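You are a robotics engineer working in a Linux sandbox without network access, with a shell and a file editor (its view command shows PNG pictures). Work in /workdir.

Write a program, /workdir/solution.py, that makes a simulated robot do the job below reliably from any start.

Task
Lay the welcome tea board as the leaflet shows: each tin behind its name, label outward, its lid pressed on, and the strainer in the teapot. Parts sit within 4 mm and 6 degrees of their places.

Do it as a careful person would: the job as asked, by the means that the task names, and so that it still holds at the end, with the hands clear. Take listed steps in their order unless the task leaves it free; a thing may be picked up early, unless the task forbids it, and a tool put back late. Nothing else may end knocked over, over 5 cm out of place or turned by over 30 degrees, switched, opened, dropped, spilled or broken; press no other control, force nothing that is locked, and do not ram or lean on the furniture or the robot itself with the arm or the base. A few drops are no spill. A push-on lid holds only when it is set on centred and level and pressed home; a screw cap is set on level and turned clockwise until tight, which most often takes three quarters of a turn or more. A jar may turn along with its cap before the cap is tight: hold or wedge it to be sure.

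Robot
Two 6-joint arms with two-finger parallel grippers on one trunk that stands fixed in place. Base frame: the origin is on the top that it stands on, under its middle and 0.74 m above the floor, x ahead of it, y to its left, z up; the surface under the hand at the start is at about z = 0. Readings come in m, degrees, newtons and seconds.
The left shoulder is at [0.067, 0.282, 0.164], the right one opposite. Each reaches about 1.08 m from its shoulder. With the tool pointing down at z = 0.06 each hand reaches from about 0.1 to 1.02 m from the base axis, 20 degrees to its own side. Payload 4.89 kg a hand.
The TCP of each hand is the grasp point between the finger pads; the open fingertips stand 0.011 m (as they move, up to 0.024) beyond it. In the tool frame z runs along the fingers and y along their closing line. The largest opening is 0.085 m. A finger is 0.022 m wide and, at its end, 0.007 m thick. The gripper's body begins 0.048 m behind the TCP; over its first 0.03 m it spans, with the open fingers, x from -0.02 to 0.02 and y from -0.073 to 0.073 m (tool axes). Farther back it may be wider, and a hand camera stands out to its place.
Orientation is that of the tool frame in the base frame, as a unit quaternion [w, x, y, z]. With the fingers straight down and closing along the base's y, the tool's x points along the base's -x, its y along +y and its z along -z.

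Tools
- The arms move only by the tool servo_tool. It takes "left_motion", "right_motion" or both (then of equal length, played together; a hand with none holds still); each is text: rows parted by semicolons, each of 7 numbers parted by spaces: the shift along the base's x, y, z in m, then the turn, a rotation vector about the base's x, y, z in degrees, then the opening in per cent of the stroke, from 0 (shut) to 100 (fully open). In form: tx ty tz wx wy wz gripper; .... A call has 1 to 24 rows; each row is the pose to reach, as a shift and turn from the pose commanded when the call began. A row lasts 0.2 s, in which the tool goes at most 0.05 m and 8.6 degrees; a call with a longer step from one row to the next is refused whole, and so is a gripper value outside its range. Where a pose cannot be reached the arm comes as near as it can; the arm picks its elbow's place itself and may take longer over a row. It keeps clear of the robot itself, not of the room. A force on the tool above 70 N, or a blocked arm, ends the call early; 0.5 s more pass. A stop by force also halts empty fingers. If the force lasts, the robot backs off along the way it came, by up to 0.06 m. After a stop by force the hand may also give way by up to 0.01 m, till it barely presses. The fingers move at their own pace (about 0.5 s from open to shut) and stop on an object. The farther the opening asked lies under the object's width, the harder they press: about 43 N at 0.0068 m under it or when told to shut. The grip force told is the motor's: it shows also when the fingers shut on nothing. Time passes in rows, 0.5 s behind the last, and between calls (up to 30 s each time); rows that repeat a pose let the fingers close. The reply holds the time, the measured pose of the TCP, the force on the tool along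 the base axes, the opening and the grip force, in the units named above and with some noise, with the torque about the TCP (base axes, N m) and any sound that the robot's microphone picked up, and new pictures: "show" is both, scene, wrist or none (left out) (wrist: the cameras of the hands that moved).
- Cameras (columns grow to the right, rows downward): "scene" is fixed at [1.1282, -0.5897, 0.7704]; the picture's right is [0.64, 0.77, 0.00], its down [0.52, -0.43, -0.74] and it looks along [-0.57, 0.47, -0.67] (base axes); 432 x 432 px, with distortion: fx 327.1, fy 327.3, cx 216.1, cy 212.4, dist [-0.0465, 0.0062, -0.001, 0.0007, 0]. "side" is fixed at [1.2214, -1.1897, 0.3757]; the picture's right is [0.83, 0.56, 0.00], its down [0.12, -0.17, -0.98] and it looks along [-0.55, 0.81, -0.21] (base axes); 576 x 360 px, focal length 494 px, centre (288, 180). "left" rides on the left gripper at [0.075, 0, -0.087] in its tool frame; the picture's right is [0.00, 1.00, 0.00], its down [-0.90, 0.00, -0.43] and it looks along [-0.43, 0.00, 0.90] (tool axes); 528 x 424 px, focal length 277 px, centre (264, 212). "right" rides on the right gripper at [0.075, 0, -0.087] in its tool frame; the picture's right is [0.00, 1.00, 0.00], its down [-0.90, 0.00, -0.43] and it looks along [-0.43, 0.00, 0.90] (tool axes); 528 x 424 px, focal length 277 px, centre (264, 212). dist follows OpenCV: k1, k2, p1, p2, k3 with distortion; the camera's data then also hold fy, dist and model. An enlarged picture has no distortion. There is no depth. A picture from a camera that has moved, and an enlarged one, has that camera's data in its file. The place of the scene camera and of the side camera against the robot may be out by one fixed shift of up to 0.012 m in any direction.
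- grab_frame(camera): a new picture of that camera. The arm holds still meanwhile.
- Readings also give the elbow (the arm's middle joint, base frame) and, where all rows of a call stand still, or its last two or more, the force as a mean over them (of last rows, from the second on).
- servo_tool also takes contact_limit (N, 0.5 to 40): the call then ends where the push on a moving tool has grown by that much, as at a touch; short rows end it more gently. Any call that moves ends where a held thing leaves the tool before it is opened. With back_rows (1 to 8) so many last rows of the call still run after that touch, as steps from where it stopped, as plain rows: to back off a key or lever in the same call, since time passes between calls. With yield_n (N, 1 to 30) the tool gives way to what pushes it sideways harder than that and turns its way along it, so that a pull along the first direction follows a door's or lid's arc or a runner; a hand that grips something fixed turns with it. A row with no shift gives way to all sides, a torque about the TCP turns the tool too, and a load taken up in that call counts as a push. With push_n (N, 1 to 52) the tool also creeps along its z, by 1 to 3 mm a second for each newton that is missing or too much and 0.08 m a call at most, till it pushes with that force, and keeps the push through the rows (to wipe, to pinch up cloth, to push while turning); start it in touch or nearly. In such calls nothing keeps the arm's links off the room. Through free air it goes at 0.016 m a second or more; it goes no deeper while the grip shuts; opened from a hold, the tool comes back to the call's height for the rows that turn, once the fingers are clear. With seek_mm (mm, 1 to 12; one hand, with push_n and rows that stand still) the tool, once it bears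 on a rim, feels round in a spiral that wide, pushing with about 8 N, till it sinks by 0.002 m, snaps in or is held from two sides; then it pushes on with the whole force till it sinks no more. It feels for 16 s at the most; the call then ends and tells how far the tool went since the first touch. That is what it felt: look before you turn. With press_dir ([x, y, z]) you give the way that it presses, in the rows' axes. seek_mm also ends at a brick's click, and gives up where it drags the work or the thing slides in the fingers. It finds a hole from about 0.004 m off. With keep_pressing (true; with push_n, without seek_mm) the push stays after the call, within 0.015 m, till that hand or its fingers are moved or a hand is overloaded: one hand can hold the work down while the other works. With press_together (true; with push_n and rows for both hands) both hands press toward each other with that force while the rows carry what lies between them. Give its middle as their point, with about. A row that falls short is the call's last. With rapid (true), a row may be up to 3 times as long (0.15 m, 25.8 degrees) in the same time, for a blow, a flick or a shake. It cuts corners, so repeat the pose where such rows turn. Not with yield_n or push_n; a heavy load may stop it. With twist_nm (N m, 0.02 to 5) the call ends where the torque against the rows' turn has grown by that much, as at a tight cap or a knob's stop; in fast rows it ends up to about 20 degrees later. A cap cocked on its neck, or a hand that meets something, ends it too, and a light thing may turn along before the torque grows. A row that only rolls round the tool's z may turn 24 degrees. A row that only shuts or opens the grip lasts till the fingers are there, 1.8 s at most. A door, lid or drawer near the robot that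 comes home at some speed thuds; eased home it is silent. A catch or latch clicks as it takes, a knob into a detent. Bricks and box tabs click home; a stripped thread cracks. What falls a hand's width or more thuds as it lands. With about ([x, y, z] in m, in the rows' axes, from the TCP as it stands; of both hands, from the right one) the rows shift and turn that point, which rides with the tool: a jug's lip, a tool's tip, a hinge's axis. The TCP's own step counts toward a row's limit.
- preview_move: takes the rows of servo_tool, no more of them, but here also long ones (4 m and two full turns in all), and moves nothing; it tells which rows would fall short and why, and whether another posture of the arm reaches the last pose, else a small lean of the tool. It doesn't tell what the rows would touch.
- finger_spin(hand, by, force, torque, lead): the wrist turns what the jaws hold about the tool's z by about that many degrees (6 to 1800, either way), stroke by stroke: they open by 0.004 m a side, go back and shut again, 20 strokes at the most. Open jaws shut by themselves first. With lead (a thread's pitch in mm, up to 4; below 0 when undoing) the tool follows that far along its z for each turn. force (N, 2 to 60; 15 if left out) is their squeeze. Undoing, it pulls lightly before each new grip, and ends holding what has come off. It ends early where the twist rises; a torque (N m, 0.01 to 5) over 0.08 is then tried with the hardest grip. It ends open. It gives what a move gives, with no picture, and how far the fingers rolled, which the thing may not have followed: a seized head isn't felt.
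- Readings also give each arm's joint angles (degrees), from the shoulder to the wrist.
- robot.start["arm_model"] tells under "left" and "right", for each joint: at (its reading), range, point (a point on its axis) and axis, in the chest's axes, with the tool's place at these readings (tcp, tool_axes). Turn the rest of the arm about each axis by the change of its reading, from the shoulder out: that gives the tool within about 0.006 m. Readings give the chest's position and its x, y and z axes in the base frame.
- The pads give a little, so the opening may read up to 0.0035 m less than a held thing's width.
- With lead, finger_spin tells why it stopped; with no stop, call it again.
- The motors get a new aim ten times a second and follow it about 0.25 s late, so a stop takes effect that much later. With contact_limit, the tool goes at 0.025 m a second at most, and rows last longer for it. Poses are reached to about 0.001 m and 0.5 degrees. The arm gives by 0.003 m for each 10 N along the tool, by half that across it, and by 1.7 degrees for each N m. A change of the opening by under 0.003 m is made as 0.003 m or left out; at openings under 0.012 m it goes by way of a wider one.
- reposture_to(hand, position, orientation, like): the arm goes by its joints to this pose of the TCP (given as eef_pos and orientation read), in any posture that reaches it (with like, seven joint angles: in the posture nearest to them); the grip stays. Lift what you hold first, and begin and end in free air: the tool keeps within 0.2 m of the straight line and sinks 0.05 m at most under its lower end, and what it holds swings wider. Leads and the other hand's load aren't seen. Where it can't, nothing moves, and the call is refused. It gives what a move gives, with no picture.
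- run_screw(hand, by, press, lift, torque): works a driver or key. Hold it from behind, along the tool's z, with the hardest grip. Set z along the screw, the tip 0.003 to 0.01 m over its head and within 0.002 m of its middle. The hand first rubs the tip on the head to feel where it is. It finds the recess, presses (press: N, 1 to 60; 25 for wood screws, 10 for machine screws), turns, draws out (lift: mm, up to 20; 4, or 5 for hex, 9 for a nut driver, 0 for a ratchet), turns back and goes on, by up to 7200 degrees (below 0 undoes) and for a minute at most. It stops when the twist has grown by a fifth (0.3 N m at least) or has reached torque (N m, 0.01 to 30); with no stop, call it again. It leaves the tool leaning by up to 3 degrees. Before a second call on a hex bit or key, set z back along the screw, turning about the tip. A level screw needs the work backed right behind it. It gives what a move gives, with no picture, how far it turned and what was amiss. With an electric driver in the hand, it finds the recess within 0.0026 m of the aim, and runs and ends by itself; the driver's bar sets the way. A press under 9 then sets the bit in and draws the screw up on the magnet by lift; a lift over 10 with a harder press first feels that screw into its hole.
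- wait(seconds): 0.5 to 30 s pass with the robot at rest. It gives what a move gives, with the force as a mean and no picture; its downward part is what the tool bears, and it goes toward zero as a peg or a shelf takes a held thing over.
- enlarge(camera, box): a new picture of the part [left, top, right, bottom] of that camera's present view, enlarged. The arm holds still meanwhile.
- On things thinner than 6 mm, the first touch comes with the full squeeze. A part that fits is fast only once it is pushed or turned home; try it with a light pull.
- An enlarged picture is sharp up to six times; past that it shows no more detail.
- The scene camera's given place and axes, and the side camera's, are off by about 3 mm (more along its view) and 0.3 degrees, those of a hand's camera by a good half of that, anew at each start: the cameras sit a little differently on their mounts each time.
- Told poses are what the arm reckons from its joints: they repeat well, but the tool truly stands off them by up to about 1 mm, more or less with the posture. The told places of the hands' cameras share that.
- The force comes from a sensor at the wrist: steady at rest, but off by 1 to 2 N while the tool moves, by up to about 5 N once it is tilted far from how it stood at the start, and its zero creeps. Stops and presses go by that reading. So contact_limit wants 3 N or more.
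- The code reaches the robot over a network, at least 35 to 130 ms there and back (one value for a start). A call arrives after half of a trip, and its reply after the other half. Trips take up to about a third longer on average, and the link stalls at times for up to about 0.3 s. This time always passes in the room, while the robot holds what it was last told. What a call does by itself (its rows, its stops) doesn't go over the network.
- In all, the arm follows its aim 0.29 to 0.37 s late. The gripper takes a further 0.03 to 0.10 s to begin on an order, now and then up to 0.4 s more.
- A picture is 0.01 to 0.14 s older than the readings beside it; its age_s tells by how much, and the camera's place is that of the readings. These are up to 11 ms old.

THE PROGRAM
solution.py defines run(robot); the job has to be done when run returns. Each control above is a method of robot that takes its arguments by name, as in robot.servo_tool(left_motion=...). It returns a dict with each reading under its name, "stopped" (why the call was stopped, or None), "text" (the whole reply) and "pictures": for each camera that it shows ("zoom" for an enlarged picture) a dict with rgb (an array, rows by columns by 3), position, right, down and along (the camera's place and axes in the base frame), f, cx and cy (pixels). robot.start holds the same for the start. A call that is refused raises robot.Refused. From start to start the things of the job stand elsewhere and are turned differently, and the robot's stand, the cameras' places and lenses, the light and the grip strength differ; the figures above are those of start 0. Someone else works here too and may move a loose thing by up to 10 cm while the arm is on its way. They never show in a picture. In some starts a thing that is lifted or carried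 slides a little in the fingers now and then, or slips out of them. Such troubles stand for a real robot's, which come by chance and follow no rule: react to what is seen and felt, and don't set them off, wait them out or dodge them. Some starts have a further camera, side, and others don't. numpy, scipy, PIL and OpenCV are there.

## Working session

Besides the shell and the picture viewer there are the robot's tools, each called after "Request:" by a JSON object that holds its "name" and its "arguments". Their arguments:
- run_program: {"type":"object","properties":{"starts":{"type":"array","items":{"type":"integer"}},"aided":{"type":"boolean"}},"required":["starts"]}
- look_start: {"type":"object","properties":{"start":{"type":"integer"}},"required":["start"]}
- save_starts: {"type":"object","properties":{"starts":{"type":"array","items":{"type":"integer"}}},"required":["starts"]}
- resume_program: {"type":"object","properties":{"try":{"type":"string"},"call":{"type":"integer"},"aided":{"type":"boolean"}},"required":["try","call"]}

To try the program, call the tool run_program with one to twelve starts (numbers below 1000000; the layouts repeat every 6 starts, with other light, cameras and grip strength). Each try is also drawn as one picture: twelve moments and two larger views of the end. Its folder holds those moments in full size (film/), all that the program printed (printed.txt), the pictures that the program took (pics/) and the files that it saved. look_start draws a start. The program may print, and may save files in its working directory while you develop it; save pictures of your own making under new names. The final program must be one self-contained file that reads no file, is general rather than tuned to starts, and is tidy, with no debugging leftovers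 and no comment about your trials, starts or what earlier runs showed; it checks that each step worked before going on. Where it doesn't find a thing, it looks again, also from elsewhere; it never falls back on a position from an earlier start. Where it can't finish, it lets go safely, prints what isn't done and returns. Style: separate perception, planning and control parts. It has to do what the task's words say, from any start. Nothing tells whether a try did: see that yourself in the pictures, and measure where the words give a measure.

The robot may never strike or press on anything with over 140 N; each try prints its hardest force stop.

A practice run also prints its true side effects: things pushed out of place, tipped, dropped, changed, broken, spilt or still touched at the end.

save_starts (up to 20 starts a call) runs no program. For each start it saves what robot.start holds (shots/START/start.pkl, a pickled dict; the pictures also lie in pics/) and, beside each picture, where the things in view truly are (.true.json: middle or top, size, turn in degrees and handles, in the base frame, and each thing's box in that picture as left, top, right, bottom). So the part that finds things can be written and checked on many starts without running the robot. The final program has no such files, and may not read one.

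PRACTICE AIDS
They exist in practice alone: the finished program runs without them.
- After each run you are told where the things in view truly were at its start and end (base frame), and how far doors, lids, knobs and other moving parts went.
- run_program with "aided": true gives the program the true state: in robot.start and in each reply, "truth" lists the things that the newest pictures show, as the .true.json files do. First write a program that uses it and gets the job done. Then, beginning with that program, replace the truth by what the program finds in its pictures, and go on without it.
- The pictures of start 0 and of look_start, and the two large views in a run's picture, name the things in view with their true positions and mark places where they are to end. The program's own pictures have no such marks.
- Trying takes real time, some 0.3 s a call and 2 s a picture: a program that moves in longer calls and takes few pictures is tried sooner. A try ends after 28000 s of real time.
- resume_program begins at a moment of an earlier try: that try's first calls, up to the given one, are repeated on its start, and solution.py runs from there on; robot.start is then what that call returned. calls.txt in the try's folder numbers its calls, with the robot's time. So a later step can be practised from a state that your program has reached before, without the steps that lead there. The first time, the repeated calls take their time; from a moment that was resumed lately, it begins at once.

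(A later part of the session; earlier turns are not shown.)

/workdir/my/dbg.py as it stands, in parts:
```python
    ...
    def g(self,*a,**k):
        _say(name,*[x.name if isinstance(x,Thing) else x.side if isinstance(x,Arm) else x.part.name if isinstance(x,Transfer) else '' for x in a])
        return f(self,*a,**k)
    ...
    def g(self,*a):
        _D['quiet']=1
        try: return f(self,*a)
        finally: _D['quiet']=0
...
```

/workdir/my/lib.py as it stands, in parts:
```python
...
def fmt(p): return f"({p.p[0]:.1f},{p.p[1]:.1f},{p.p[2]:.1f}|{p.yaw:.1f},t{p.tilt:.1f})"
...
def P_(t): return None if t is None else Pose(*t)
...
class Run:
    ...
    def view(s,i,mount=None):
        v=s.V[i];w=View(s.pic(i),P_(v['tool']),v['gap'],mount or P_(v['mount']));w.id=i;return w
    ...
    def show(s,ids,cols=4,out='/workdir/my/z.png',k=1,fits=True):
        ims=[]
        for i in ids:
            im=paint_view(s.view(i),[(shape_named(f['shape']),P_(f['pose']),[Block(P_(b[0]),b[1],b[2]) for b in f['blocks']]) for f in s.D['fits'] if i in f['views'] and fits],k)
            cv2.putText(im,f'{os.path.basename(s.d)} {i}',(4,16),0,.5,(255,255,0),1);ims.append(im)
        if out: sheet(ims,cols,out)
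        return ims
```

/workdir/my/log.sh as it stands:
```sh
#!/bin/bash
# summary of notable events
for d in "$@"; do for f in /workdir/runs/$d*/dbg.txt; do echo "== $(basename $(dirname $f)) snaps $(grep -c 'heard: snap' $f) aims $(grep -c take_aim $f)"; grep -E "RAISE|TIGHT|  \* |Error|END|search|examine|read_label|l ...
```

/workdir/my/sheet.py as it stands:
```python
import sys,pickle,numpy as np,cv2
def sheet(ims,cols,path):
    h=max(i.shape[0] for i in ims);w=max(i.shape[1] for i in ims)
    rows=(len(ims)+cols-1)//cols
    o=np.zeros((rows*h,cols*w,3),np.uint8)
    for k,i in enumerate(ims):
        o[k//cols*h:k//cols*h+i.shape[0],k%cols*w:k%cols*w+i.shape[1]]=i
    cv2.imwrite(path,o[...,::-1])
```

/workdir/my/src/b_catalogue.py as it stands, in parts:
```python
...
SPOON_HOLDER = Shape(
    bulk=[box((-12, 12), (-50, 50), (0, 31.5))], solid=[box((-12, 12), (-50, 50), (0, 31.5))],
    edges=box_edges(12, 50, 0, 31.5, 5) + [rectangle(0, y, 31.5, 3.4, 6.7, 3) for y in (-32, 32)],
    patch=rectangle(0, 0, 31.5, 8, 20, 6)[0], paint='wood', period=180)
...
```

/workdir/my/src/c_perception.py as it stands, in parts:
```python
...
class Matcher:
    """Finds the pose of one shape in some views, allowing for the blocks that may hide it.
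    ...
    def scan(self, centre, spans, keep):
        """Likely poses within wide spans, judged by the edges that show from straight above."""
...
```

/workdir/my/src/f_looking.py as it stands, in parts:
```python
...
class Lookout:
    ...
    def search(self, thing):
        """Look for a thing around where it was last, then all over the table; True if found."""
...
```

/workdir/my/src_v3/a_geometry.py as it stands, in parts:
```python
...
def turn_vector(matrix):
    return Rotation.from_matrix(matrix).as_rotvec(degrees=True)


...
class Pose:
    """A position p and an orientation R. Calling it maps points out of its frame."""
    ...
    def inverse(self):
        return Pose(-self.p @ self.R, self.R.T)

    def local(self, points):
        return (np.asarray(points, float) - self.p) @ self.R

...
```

```bash
cd /workdir/my; cp -r src src_v4; ./log.sh 023 | grep -v "tin lid short\|END" | cut -c1-130 | awk '{printf "%s%s",($1=="==")?"\n":" | ",$0}'; echo; python3 - <<'E'
import glob,re,collections,numpy as np
W=collections.defaultdict(list)
for f in glob.glob('/workdir/runs/023*/dbg.txt'):
    name=None
    for l in open(f):
        m=re.match(r'\d+ pick_up (\w+) (.*)',l)
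        if m: side,name=m[1],m[2].strip();w=[]
        m=re.search(r'wait \[(.*)\] \[(.*)\]',l)
        if m:
            w.append(float(m[1 if side=='left' else 2].replace(',',' ').split()[2]))
            if len(w)==2: W[name].append(w[0]-w[1])
for k,v in W.items(): print(k,len(v),np.round([np.mean(v),np.std(v),np.max(v)],2),end='; ')
E
```

```text
== 023_start39 snaps 3 aims 17 | 388 release spoon short -3.0
== 023_start40 snaps 3 aims 17 | 200 lose tin lid | 200 RAISE the tin lid is not where it was | 203 search tin lid | 207 examine tin lid | 214 TIGHT left (641.6,353.0,190.0|19.4,t174.2) 4 | 411 release spoon short -7.7
== 023_start41 snaps 3 aims 17 | 34 search spoon holder | 48 search spoon | 48 examine spoon | 56 lose spoon | 69 search spoon | 69 examine spoon | 77 lose spoon | 109 search spoon holder | 119 examine spoon holder | 125 search spoon | 125 examine spoon | 133 lose spoon | 133 examine spoon | 140 search spoon | 140 examine spoon | 148 lose spoon | 148 examine spoon | 461 lose teapot lid | 461 RAISE the teapot lid is not where it was | 464 search teapot lid | 468 examine teapot lid | 536 release spoon short 3.4
== 023_start42 snaps 3 aims 21 | 422 release spoon short -3.5
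== 023_start43 snaps 3 aims 17 | 65   * stopped in row 5 (right hand): the held thing left the tool; the commanded pose is now the measured one |  | 65 RAISE the bottle slipped out of the fingers | 65 lose bottle | 68 search bottle | 72 examine bottle | 150 lose jasmine tin | 150 RAISE the jasmine tin is not where it was | 153 search jasmine tin | 157 examine jasmine tin
== 023_start44 snaps 3 aims 18 | 79 lose sencha tin | 79 RAISE the sencha tin is not where it was | 82 search sencha tin | 86 examine sencha tin | 99 RAISE the fingers met something at the sencha tin | 102 examine sencha tin | 430 release spoon short -5.7
== 023_start45 snaps 3 aims 17 | 250 lose strainer | 250 RAISE the strainer is not where it was | 253 search strainer | 257 examine strainer
== 023_start46 snaps 3 aims 17
== 023_start47 snaps 3 aims 17 | 274 lose cup | 274 RAISE the cup is not where it was | 276 search cup | 280 examine cup | 440 release spoon short 4.6
== 023_start48 snaps 3 aims 17 | 105 lose breakfast tin | 105 RAISE the breakfast tin is not where it was | 107 search breakfast tin | 111 examine breakfast tin | 124 RAISE the fingers met something at the breakfast tin | 126 examine breakfast tin | 133 plan breakfast tin left FREE (376.1,312.9,6.0|-2.3,t0.0)>(550.0,280.0,6.0|-30.0,t0.0) yaw 88>60 lean 0>0 0.5s | 149 examine jasmine tin | 454 release spoon short -3.2
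== 023_start49 snaps 3 aims 18 | 398 release spoon short -7.7
== 023_start50 snaps 3 aims 19 | 45   * stopped in row 9 (right hand): the held thing left the tool; the commanded pose is now the measured one |  | 45 RAISE the bottle slipped out of the fingers | 45 lose bottle | 48 search bottle | 52 examine bottle | 461 release spoon short -3.6
bottle 26 [2.65 0.3  3.33]; sencha tin 12 [1.12 0.41 1.79]; breakfast tin 12 [1.22 0.28 1.66]; jasmine tin 13 [1.33 0.24 1.55]; tin lid 36 [0.75 0.38 1.45]; teapot 12 [3.03 0.38 3.58]; strainer 12 [0.72 0.38 1.26]; cup 24 [1.12 0.32 1.72]; sugar jar 12 [1.31 0.3  1.72]; jar lid 12 [1.12 0.24 1.55]; teapot lid 12 [1.   0.53 1.82]; spoon 24 [0.73 0.43 1.44]; 
```

```bash
cd /workdir/my; for s in 42 50 49 44; do echo $s $(grep take_aim ../runs/023_start$s/dbg.txt | cut -d' ' -f3- | uniq -c | awk '$1>1 && !/bottle|cup|tin lid|spoon/ || $1>2'| tr '\n' ';'); done; awk '$1>=76 && $1<=116' ../runs/023_start44/dbg.txt | grep -v "BOARD\|wait" | grep "TIN_green\|feel\|RAISE\|plan" | cut -c1-130; echo;  awk '$1>=111 && $1<=135' ../runs/023_start48/dbg.txt | grep "TIN_red\|feel\|RAISE\|plan" | cut -c1-130; python3 - <<'E'
from lib import *
r=Run('023_start41')
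for f in r.D['fits']:
    if f['shape']=='SPOON_HOLDER' and f['pose'][0][1]<-300: print(f['call'],fmt(P_(f['guess'])),fmt(P_(f['pose'])),'%.2f %.2f'%(f['support'],f['paint']))
ims=r.show([32,34],out=None,fits=False)
r=Run('023_start44');ims+=r.show([i for i in r.ids if 92<i<100][-1:]+[i for i in r.ids if 102<i<110][:1],out=None)
r=Run('023_start48');ims+=r.show([i for i in r.ids if 117<i<124][-1:]+[i for i in r.ids if 126<i<134][:1],out=None)
sheet(ims,3,'z.png')
E
```

```text
42 3 left tin lid; 4 right teapot; 2 right strainer;
50 3 right bottle; 2 left sencha tin; 3 left tin lid;
49 4 left tin lid;
44 2 left breakfast tin; 3 left tin lid;
78    feel {'contact_limit': 6}  z 118.8 F [-1.   0.2  0.3] gap 60.5
79   fit TIN_green (396.1,386.6,6.0|-13.8,t0.0) d -11.6 8.0 -0.0 0.0 0.0 -9.0 s0.09 p0.30
79 RAISE the sencha tin is not where it was
86   fit TIN_green (429.1,356.6,6.0|-5.0,t0.0) d -0.2 -0.8 0.0 0.0 0.0 -5.0 s0.61 p0.80
86   fit TIN_green (384.1,-57.2,10.0|4.4,t0.0) d 0.0 0.0 -0.0 0.0 0.0 0.0 s0.00 p0.00
92    feel {'contact_limit': 6}  z 187.0 F [-1.2 -1.4  0.4] gap 60.5
93   fit TIN_green (429.0,356.5,6.6|-4.9,t0.3) d 0.1 0.1 0.6 -0.2 0.2 0.0 s0.69 p0.80
93   fit TIN_green (429.2,356.7,6.7|-5.0,t0.0) d 0.1 0.1 0.0 -0.0 0.0 -0.1 s0.68 p0.82
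93 plan sencha tin left place (429.2,356.7,6.7|-5.0,t0.0)>(384.1,-57.2,10.0|4.4,t0.0) yaw -95>-86 lean 18>18 0.1s
95    feel {'contact_limit': 6}  z 122.3 F [-1.4  0.2  0.7] gap 60.5
96   fit TIN_green (429.9,357.1,6.7|-5.1,t0.0) d 0.6 0.4 -0.0 -0.0 0.0 -0.1 s0.74 p0.80
99    feel {'contact_limit': 6} STOP z 64.4 F [-1.4  0.4 -0.1] gap 60.5
99 RAISE the fingers met something at the sencha tin
108    feel {'contact_limit': 6}  z 187.6 F [-1.6 -0.9  0.3] gap 60.5
109   fit TIN_green (429.1,356.6,6.0|-4.8,t0.2) d -0.6 -0.5 -0.6 -0.0 0.2 0.3 s0.72 p0.80
109   fit TIN_green (429.3,356.6,6.1|-4.9,t0.0) d 0.1 -0.0 0.1 -0.0 0.0 -0.1 s0.71 p0.80
109 plan sencha tin left place (429.3,356.6,6.1|-4.9,t0.0)>(384.2,-57.1,10.0|4.4,t0.0) yaw -95>-86 lean 18>18 0.1s
111    feel {'contact_limit': 6}  z 121.6 F [-1.  -0.4  0. ] gap 60.5
112   fit TIN_green (429.9,357.0,6.1|-5.0,t0.0) d 0.6 0.3 -0.0 -0.0 0.0 -0.1 s0.76 p0.75
115    feel {'contact_limit': 6}  z 59.3 F [-1.7 -0.5  0.4] gap 60.5

111   fit TIN_red (395.9,256.8,6.0|1.5,t0.0) d -0.3 -0.4 0.0 -0.0 0.0 1.5 s0.73 p0.97
111   fit TIN_red (395.9,256.8,6.0|1.5,t0.0) d -3.2 -4.6 0.0 -0.0 -0.0 1.5 s0.73 p0.97
111   fit TIN_red (395.9,256.8,6.0|1.5,t0.0) d 4.0 5.3 0.0 -0.0 0.0 1.5 s0.73 p0.97
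111   fit TIN_red (422.1,16.2,10.0|-4.8,t0.0) d 0.0 0.0 -0.0 0.0 0.0 0.0 s0.00 p0.00
117    feel {'contact_limit': 6}  z 186.3 F [-0.8  2.1  1.8] gap 59.8
118   fit TIN_red (395.8,256.6,6.2|1.6,t0.3) d -0.1 -0.0 0.2 -0.3 -0.1 0.1 s0.71 p0.82
118   fit TIN_red (395.7,256.9,6.2|1.5,t0.0) d -0.0 0.1 -0.0 -0.0 -0.0 -0.1 s0.71 p0.82
118 plan breakfast tin left place (395.7,256.9,6.2|1.5,t0.0)>(422.1,16.2,10.0|-4.8,t0.0) yaw 92>85 lean 0>0 0.2s
120    feel {'contact_limit': 6}  z 118.5 F [0.4 0.5 0.4] gap 59.8
121   fit TIN_red (395.5,256.9,6.2|1.3,t0.0) d -0.3 -0.1 -0.0 0.0 -0.0 -0.3 s0.74 p0.75
124    feel {'contact_limit': 6} STOP z 70.1 F [0.  0.8 0.2] gap 59.8
124 RAISE the fingers met something at the breakfast tin
132    feel {'contact_limit': 6}  z 186.4 F [-0.9  2.1  1.7] gap 59.8
133   fit TIN_red (395.6,256.6,6.1|1.3,t0.3) d 0.3 -0.1 -0.1 -0.3 0.2 0.1 s0.73 p0.82
133   fit TIN_red (395.7,256.9,6.1|1.3,t0.0) d 0.0 0.1 -0.1 -0.0 0.0 -0.0 s0.72 p0.82
133 plan breakfast tin left FREE (376.1,312.9,6.0|-2.3,t0.0)>(550.0,280.0,6.0|-30.0,t0.0) yaw 88>60 lean 0>0 0.5s
135    feel {'contact_limit': 6}  z 118.5 F [0.2 0.6 0.4] gap 59.8
34 (675.3,-410.4,6.0|-3.2,t0.0) (681.9,-403.1,6.0|-1.1,t0.0) 0.19 1.00
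34 (679.1,-430.8,6.0|10.0,t0.0) (683.9,-424.5,6.0|5.8,t0.0) 0.16 0.93
34 (673.3,-467.5,6.0|3.6,t0.0) (673.9,-470.3,6.0|3.1,t0.0) 0.12 0.60
44 (675.3,-410.4,6.0|-3.2,t0.0) (682.0,-414.5,6.0|0.2,t0.0) 0.20 0.97
44 (654.0,-406.4,6.0|-10.0,t0.0) (649.9,-409.8,6.0|-3.6,t0.0) 0.28 0.71
119 (648.2,-408.4,6.0|-3.6,t0.0) (641.2,-409.5,6.0|-3.5,t0.0) 0.52 1.00
119 (640.5,-408.4,6.0|-3.2,t0.0) (641.1,-409.5,6.0|-3.5,t0.0) 0.52 1.00
125 (641.1,-409.5,6.0|-3.5,t0.0) (641.2,-410.2,6.3|-3.7,t0.6) 0.61 1.00
125 (641.1,-410.1,6.3|-3.7,t0.0) (641.1,-409.9,6.3|-3.7,t0.0) 0.60 1.00
468 (641.1,-409.9,6.3|-3.7,t0.0) (641.1,-409.8,6.3|-3.5,t0.0) 0.59 1.00
498 (641.1,-409.8,6.3|-3.5,t0.0) (640.9,-409.8,6.3|-3.7,t0.0) 0.60 1.00
521 (640.9,-409.8,6.3|-3.7,t0.0) (640.3,-409.9,6.3|-3.6,t0.0) 0.65 1.00
```

View /workdir/my/z.png

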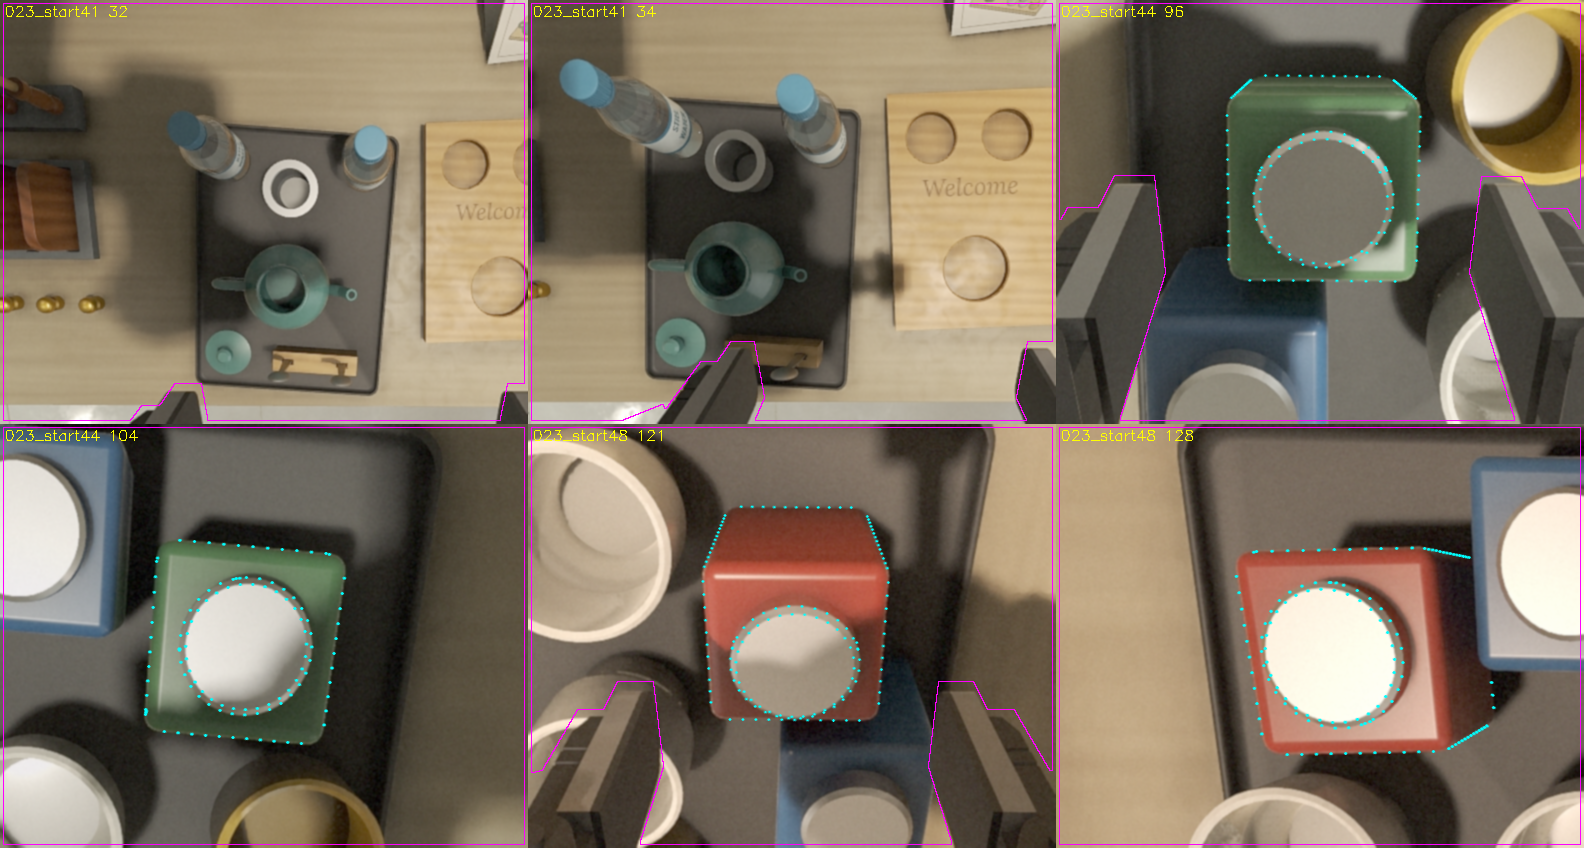

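```bash
cd /workdir/my; p(){ awk -v n="$2" '$0~"pick_up .* "n"$"{on=1} on{print} on&&/inspect/{exit}' ../runs/023_start$1/dbg.txt | grep -v "wait\|take_aim\|BOARD" | sed 's/{.contact_limit.: /L/; s/  */ /g' | cut -c1-100; }; p 42 teapot; p 42 strainer | tail -11; p 50 "sencha tin" | tail -11
```

```text
225 pick_up right teapot
228 feel L6} z 100.8 F [-0.1 -0.1 0.7] gap 68.3
231 fit TEAPOT (518.8,-440.3,6.0|-6.4,t0.2) d 1.0 -0.5 0.0 0.0 -0.0 0.1 s0.48 p0.78
232 feel L20} z 116.0 F [ 0.5 -0.3 -2.6] gap 54.0
236 fit TEAPOT (543.5,-194.5,50.5|-4.7,t0.1) d -0.0 0.7 -0.1 0.0 0.0 0.1 s0.40 p0.72
236 fit TEAPOT (543.1,-198.0,51.5|-5.1,t3.4) d 2.0 -1.2 0.9 0.8 3.4 -0.4 s0.50 p0.72
237 feel L6} z 123.2 F [-0.1 -0.3 -1.9] gap 54.0
239 feel L7} STOP z 112.5 F [ 0.2 -0.9 -2. ] gap 54.0
242 fit TEAPOT (545.0,-196.4,52.4|-4.0,t0.3) d 0.0 -0.4 0.4 0.0 -0.0 0.7 s0.47 p0.78
242 fit TEAPOT (544.3,-194.3,52.4|-4.4,t2.2) d -1.4 -0.9 -0.1 1.2 -2.2 -0.4 s0.49 p0.78
243 feel L6} z 123.0 F [ 0.3 0.1 -1.9] gap 54.0
246 feel L7} STOP z 112.4 F [-0.5 -0.3 -1.9] gap 54.0
249 fit TEAPOT (543.8,-195.8,52.0|-4.6,t0.3) d 0.0 -0.1 -0.1 0.0 -0.0 -0.1 s0.49 p0.78
249 fit TEAPOT (544.4,-192.5,53.2|-4.6,t4.2) d -3.4 0.3 0.7 -0.4 -4.3 0.0 s0.53 p0.67
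250 feel L6} z 123.3 F [-0.5 0.2 -1.6] gap 54.0
253 feel L7} STOP z 113.6 F [-0.2 0. -2.6] gap 54.0
256 fit TEAPOT (544.5,-194.5,52.0|-4.6,t0.2) d 0.0 -0.0 0.5 0.0 -0.0 -0.0 s0.49 p0.78
256 fit TEAPOT (545.3,-191.1,53.3|-4.5,t4.6) d -3.4 0.5 0.8 -0.6 -4.4 0.1 s0.54 p0.72
257 feel L6} z 123.5 F [ 0.1 0.1 -2. ] gap 54.0
260 feel L7} STOP z 106.0 F [ 0.5 -0.4 -1.9] gap 54.0
260 release teapot short 1.4
262 inspect right teapot
277 fit STRAINER (545.9,-194.7,122.4|-4.5,t0.3) d 0.0 -0.2 -0.3 0.0 -0.0 0.0 s0.71 p1.00
277 fit STRAINER (545.8,-194.4,122.4|-4.5,t0.6) d 0.0 -0.0 -0.1 0.4 -0.1 0.0 s0.72 p1.00
278 feel L6} z 155.4 F [-0.1 -0.2 0.1] gap 58.1
281 feel L7} STOP z 144.9 F [0.7 0. 0.5] gap 58.1
283 fit TEAPOT (544.5,-194.9,10.3|-4.6,t0.0) d -0.0 -0.0 -0.0 0.0 0.0 0.1 s0.54 p0.88
284 fit STRAINER (544.7,-194.8,122.5|-4.4,t0.3) d 0.0 0.1 0.0 0.0 0.0 0.0 s0.66 p1.00
284 fit STRAINER (544.3,-194.5,122.5|-4.4,t0.6) d 0.2 -0.2 -0.0 0.8 0.3 0.0 s0.73 p1.00
285 feel L6} z 156.4 F [0.2 0.3 0.5] gap 58.1
288 feel L7} STOP z 107.3 F [-0.1 -0.1 1.5] gap 58.1
288 release strainer short -0.1
290 inspect right strainer
125 fit TIN_green (383.4,-58.2,58.8|4.2,t0.1) d 0.0 0.1 -0.4 0.0 0.0 -0.0 s0.62 p0.62
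125 fit TIN_green (383.7,-58.1,58.6|4.2,t0.4) d 0.2 0.1 -0.3 0.4 0.3 -0.0 s0.68 p0.56
126 feel L6} z 81.4 F [0. 0.2 0.1] gap 48.1
129 feel L7} STOP z 74.1 F [-1. -0.2 -0.7] gap 48.1
131 feel L6} z 115.0 F [ 0.1 0.1 -0.6] gap 48.1
133 fit TIN_green (384.6,-57.8,61.5|4.2,t0.2) d 0.0 0.0 -0.0 0.0 0.0 -0.0 s0.64 p0.62
133 fit TIN_green (384.9,-57.4,61.4|4.2,t0.4) d 0.0 0.1 -0.1 0.4 0.4 -0.0 s0.67 p0.62
134 feel L6} z 81.5 F [-0.1 -0.1 -0.3] gap 48.1
137 feel L7} STOP z 63.9 F [0.1 0.3 1.3] gap 48.1
137 release sencha tin short 0.4
139 inspect left sencha tin
```

```bash
cd /workdir/my; cat > t13.py <<'E'
from lib import *
for d in sum([sorted(glob.glob(f'/workdir/runs/{p}*')) for p in sys.argv[1:]],[]):
    r=Run(d);F=r.D['fits']
    tr=[f for f in F if f['shape']=='TRAY'];g=tr[-1]['views']
    H=[f for f in F if f['shape']=='SPOON_HOLDER' and f['support']>.45 and f['paint']>.4]
    t=P_(H[-1]['pose']) if H else Pose((626,-403,6))
    B=[f for f in F if f['shape']=='BOARD'][-1]
    m=Matcher(SPOON_HOLDER,[r.view(i) for i in g]);t0=time.time()
    gs=m.scan(Pose((490,B['pose'][0][1]-370,6)),(220,220,0,0,0,90),12)
    print(os.path.basename(d)[-2:],[(i,list(np.round(t.local(x.p)[:2]).astype(int).tolist())) for i,x in enumerate(gs) if math.dist(x.p,t.p)<25][:2],end='; ',flush=True)
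E
python3 t13.py 023 > a.txt & python3 t13.py 017 022; wait; cat a.txt
```

```text
24 [(0, [-1, -3])]; 25 [(1, [0, 2])]; 26 [(0, [0, 0]), (1, [1, 24])]; 27 [(0, [1, 1]), (1, [2, 21])]; 28 [(0, [1, -1])]; 29 [(0, [1, 0])]; 30 [(0, [0, 1])]; 31 [(1, [0, -2])]; 32 [(0, [1, 0]), (1, [2, 17])]; 33 [(0, [2, 0]), (1, [1, 24])]; 34 [(0, [1, -1]), (1, [0, 25])]; 35 [(0, [1, -1]), (1, [1, 24])]; 37 [(0, [1, 1]), (1, [0, 25])]; 38 [(0, [1, -9]), (3, [15, -17])]; 39 [(0, [1, -1]), (6, [-15, 3])]; 40 [(0, [3, 0])]; 41 [(6, [4, 0]), (9, [-14, 15])]; 42 [(0, [0, -1]), (6, [-15, -7])]; 43 [(1, [1, -1])]; 44 [(0, [2, -10]), (2, [-23, -4])]; 45 [(0, [1, -1])]; 46 [(0, [-1, 0])]; 47 [(0, [1, 0]), (1, [11, 0])]; 48 [(0, [0, -1]), (2, [-23, 5])]; 49 [(0, [2, 18]), (1, [2, 1])]; 50 [(0, [1, 2])]; 
```

```bash
cd /workdir/my; cat > t14.py <<'E'
from lib import *
for d in sum([sorted(glob.glob(f'/workdir/runs/{p}*')) for p in sys.argv[1:]],[]):
    r=Run(d);F=r.D['fits'];out=[]
    for i,f in enumerate(F):
        if tuple(f['spans'][:3])==(0,1.5,2):
            u,s=f,F[i+1];tool=P_(r.V[f['views'][0]]['tool'])
            gp=[g for g in F[:i] if tuple(g['spans'][:3])==(5,1.5,0)][-1];t0=P_(r.V[gp['views'][0]]['tool'])
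            h0=t0.inverse()@P_(gp['pose']);took=s['support']>u['support']+.07
            def rel(x):
                h=tool.inverse()@P_(x['pose']);return np.r_[h.p-h0.p,turn_vector(h.R@h0.R.T)].round(0).astype(int).tolist()
            a=rel(u)
            if took or abs(a[2])>2 or abs(a[5])>2: out.append(f"{f['shape']}@{f['views'][0]} {a[2]}/{a[5]} s{u['support']:.2f}"+(f" SW {rel(s)} s{s['support']:.2f}" if took else ''))
    if out: print(os.path.basename(d)[-2:],' | '.join(out))
E
python3 t14.py 023 022 018 017; for s in 43:65 50:45; do awk -v c=${s#*:} '$1>=c-5 && $1<=c+16' ../runs/023_start${s%:*}/dbg.txt | grep "feel\|BOTTLE\|\*" | cut -c1-100 | sed -n '1,4p;$p'; done
```

```text
39 TIN_green@89 1/0 s0.56 SW [0, 0, 0, 0, 0, 0] s0.64 | TIN_LID@156 0/0 s0.50 SW [-1, 1, 1, 0, 0, 0] s0.64 | TIN_LID@182 0/0 s0.60 SW [0, 0, 0, -1, 0, 0] s0.67 | TIN_LID@209 -1/0 s0.51 SW [-1, 0, 0, 0, 0, 0] s0.65 | STRAINER@258 1/0 s0.53 SW [1, 0, 0, 0, 0, 0] s0.62 | JAR@322 0/0 s0.50 SW [1, 0, 0, 0, 0, 0] s0.60
41 BOTTLE@102 0/0 s0.53 SW [0, 0, -1, 0, -1, 0] s0.60 | BOTTLE@169 11/0 s0.49 | TIN_LID@281 -1/0 s0.44 SW [-1, 0, 0, 0, 0, 0] s0.67 | TIN_LID@309 -1/0 s0.60 SW [-1, 0, 0, 0, 0, 0] s0.70 | STRAINER@359 -1/0 s0.48 SW [-1, 0, 0, 0, 0, 0] s0.66 | JAR_LID@451 -1/0 s0.54 SW [0, 0, 0, 0, 0, 0] s0.62
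42 BOTTLE@45 3/0 s0.44 SW [2, 0, 0, -1, 1, 0] s0.55 | BOTTLE@63 0/0 s0.62 SW [0, 1, -1, -1, 0, 0] s0.70 | TIN_red@108 4/0 s0.50 | TIN_blue@130 5/0 s0.61 | TIN_LID@208 0/0 s0.61 SW [-1, 0, 1, 0, 0, 0] s0.70 | TEAPOT@236 2/0 s0.40 SW [3, 1, 1, -1, 3, 0] s0.50 | JAR_LID@373 0/0 s0.45 SW [1, -1, 0, 2, 1, 0] s0.59
43 BOTTLE@47 11/0 s0.21 SW [0, -9, 10, 3, 0, 0] s0.61 | TIN_LID@228 -1/0 s0.42 SW [-1, 0, 1, 0, 0, 0] s0.68 | JAR_LID@387 -1/0 s0.38 SW [-1, 0, 1, -1, 0, 0] s0.55
44 TIN_green@124 1/0 s0.61 SW [0, -1, 0, 0, 0, 0] s0.69 | TIN_LID@195 -1/0 s0.47 SW [-1, 0, 1, 0, 0, 0] s0.64 | TIN_LID@221 -1/0 s0.51 SW [-1, 0, 1, 0, 0, 0] s0.66 | CUP@321 0/0 s0.50 SW [0, 0, 0, 0, 1, 0] s0.58 | JAR_LID@383 -1/0 s0.52 SW [0, 0, 0, 0, 0, 0] s0.61
45 BOTTLE@66 1/0 s0.47 SW [1, 0, -1, 0, 0, 0] s0.55 | TIN_LID@159 0/0 s0.55 SW [-1, 1, 0, 0, 0, 0] s0.69
46 BOTTLE@46 13/0 s0.47 SW [2, 1, 4, 0, 0, 0] s0.64 | TIN_green@87 2/0 s0.54 SW [0, 0, 2, 0, 0, 0] s0.62 | TIN_LID@153 0/0 s0.53 SW [-1, 0, 0, -1, 0, 0] s0.60 | TIN_LID@182 0/0 s0.48 SW [-1, 0, 1, 0, 0, 0] s0.64 | STRAINER@258 0/0 s0.66 SW [0, 0, 0, 0, -1, 0] s0.75
47 TIN_green@92 1/0 s0.49 SW [1, 0, 0, 0, 0, 0] s0.58 | TIN_red@115 0/0 s0.57 SW [1, -1, 0, 0, 0, 0] s0.65 | STRAINER@264 -1/0 s0.63 SW [-1, 0, 0, -1, 0, 0] s0.75
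48 BOTTLE@69 5/0 s0.40 SW [1, 0, -1, 0, 0, 0] s0.62 | TIN_LID@269 1/0 s0.60 SW [0, 0, 1, 0, 0, 0] s0.72
49 TIN_LID@160 1/0 s0.32 SW [0, 0, 0, -1, 7, 0] s0.65 | TIN_LID@188 0/0 s0.60 SW [-1, 0, 1, 0, 0, 0] s0.69
50 BOTTLE@79 20/0 s0.59 | TIN_blue@178 12/0 s0.66 | JAR_LID@391 1/0 s0.45 SW [1, 0, 0, 0, 0, 0] s0.59
37 BOTTLE@69 15/0 s0.60 | TIN_green@92 1/0 s0.56 SW [0, 0, 0, 0, 0, 0] s0.65 | TIN_LID@160 0/0 s0.57 SW [-1, 0, 1, 0, 0, 0] s0.65 | TEAPOT@242 3/-3 s0.50
38 BOTTLE@191 1/0 s0.49 SW [0, -1, -1, 1, -1, 0] s0.57 | CUP@562 0/0 s0.48 SW [1, 0, -1, 0, 1, 0] s0.58
25 BOTTLE@64 2/0 s0.51 SW [1, 0, -1, 0, 0, 0] s0.59 | TIN_LID@172 -1/0 s0.46 SW [-1, 0, 1, 0, 0, 0] s0.67
62   fit BOTTLE (367.8,-511.9,6.0|1.0,t0.1) d 0.1 0.4 0.0 -0.0 0.0 0.0 s0.53 p1.00
63    feel {'contact_limit': 20}  z 163.2 F [-1.1 -0.2 -2.2] gap 27.2
65   * stopped in row 5 (right hand): the held thing left the tool; the commanded pose is now the me
72   fit BOTTLE (374.0,-518.3,6.0|-0.0,t0.0) d 0.7 1.0 -0.0 0.0 0.0 -0.0 s0.64 p1.00
80   fit BOTTLE (373.4,-518.4,6.4|1.0,t0.0) d -0.7 -0.1 0.0 -0.0 0.0 0.0 s0.58 p0.42
42   fit BOTTLE (395.2,-373.8,6.0|4.4,t0.5) d 0.7 -0.1 -0.0 -0.0 -0.0 0.0 s0.59 p1.00
43    feel {'contact_limit': 20}  z 161.7 F [-0.7 -0.9 -2.5] gap 27.3
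45   * stopped in row 9 (right hand): the held thing left the tool; the commanded pose is now the me
52   fit BOTTLE (393.6,-268.2,22.0|-0.0,t0.0) d 3.2 5.3 -0.0 0.0 0.0 -0.0 s0.60 p1.00
61   fit BOTTLE (393.1,-268.2,22.4|4.3,t0.0) d -0.1 0.2 0.0 0.0 -0.0 0.0 s0.58 p1.00Traceback (most recent call last):
  File "/workdir/my/t14.py", line 7, in <module>
    gp=[g for g in F[:i] if tuple(g['spans'][:3])==(5,1.5,0)][-1];t0=P_(r.V[gp['views'][0]]['tool'])
       ~~~~~~~~~~~~~~~~~~~~~~~~~~~~~~~~~~~~~~~~~~~~~~~~~~~~~~^^^^
IndexError: list index out of range
```

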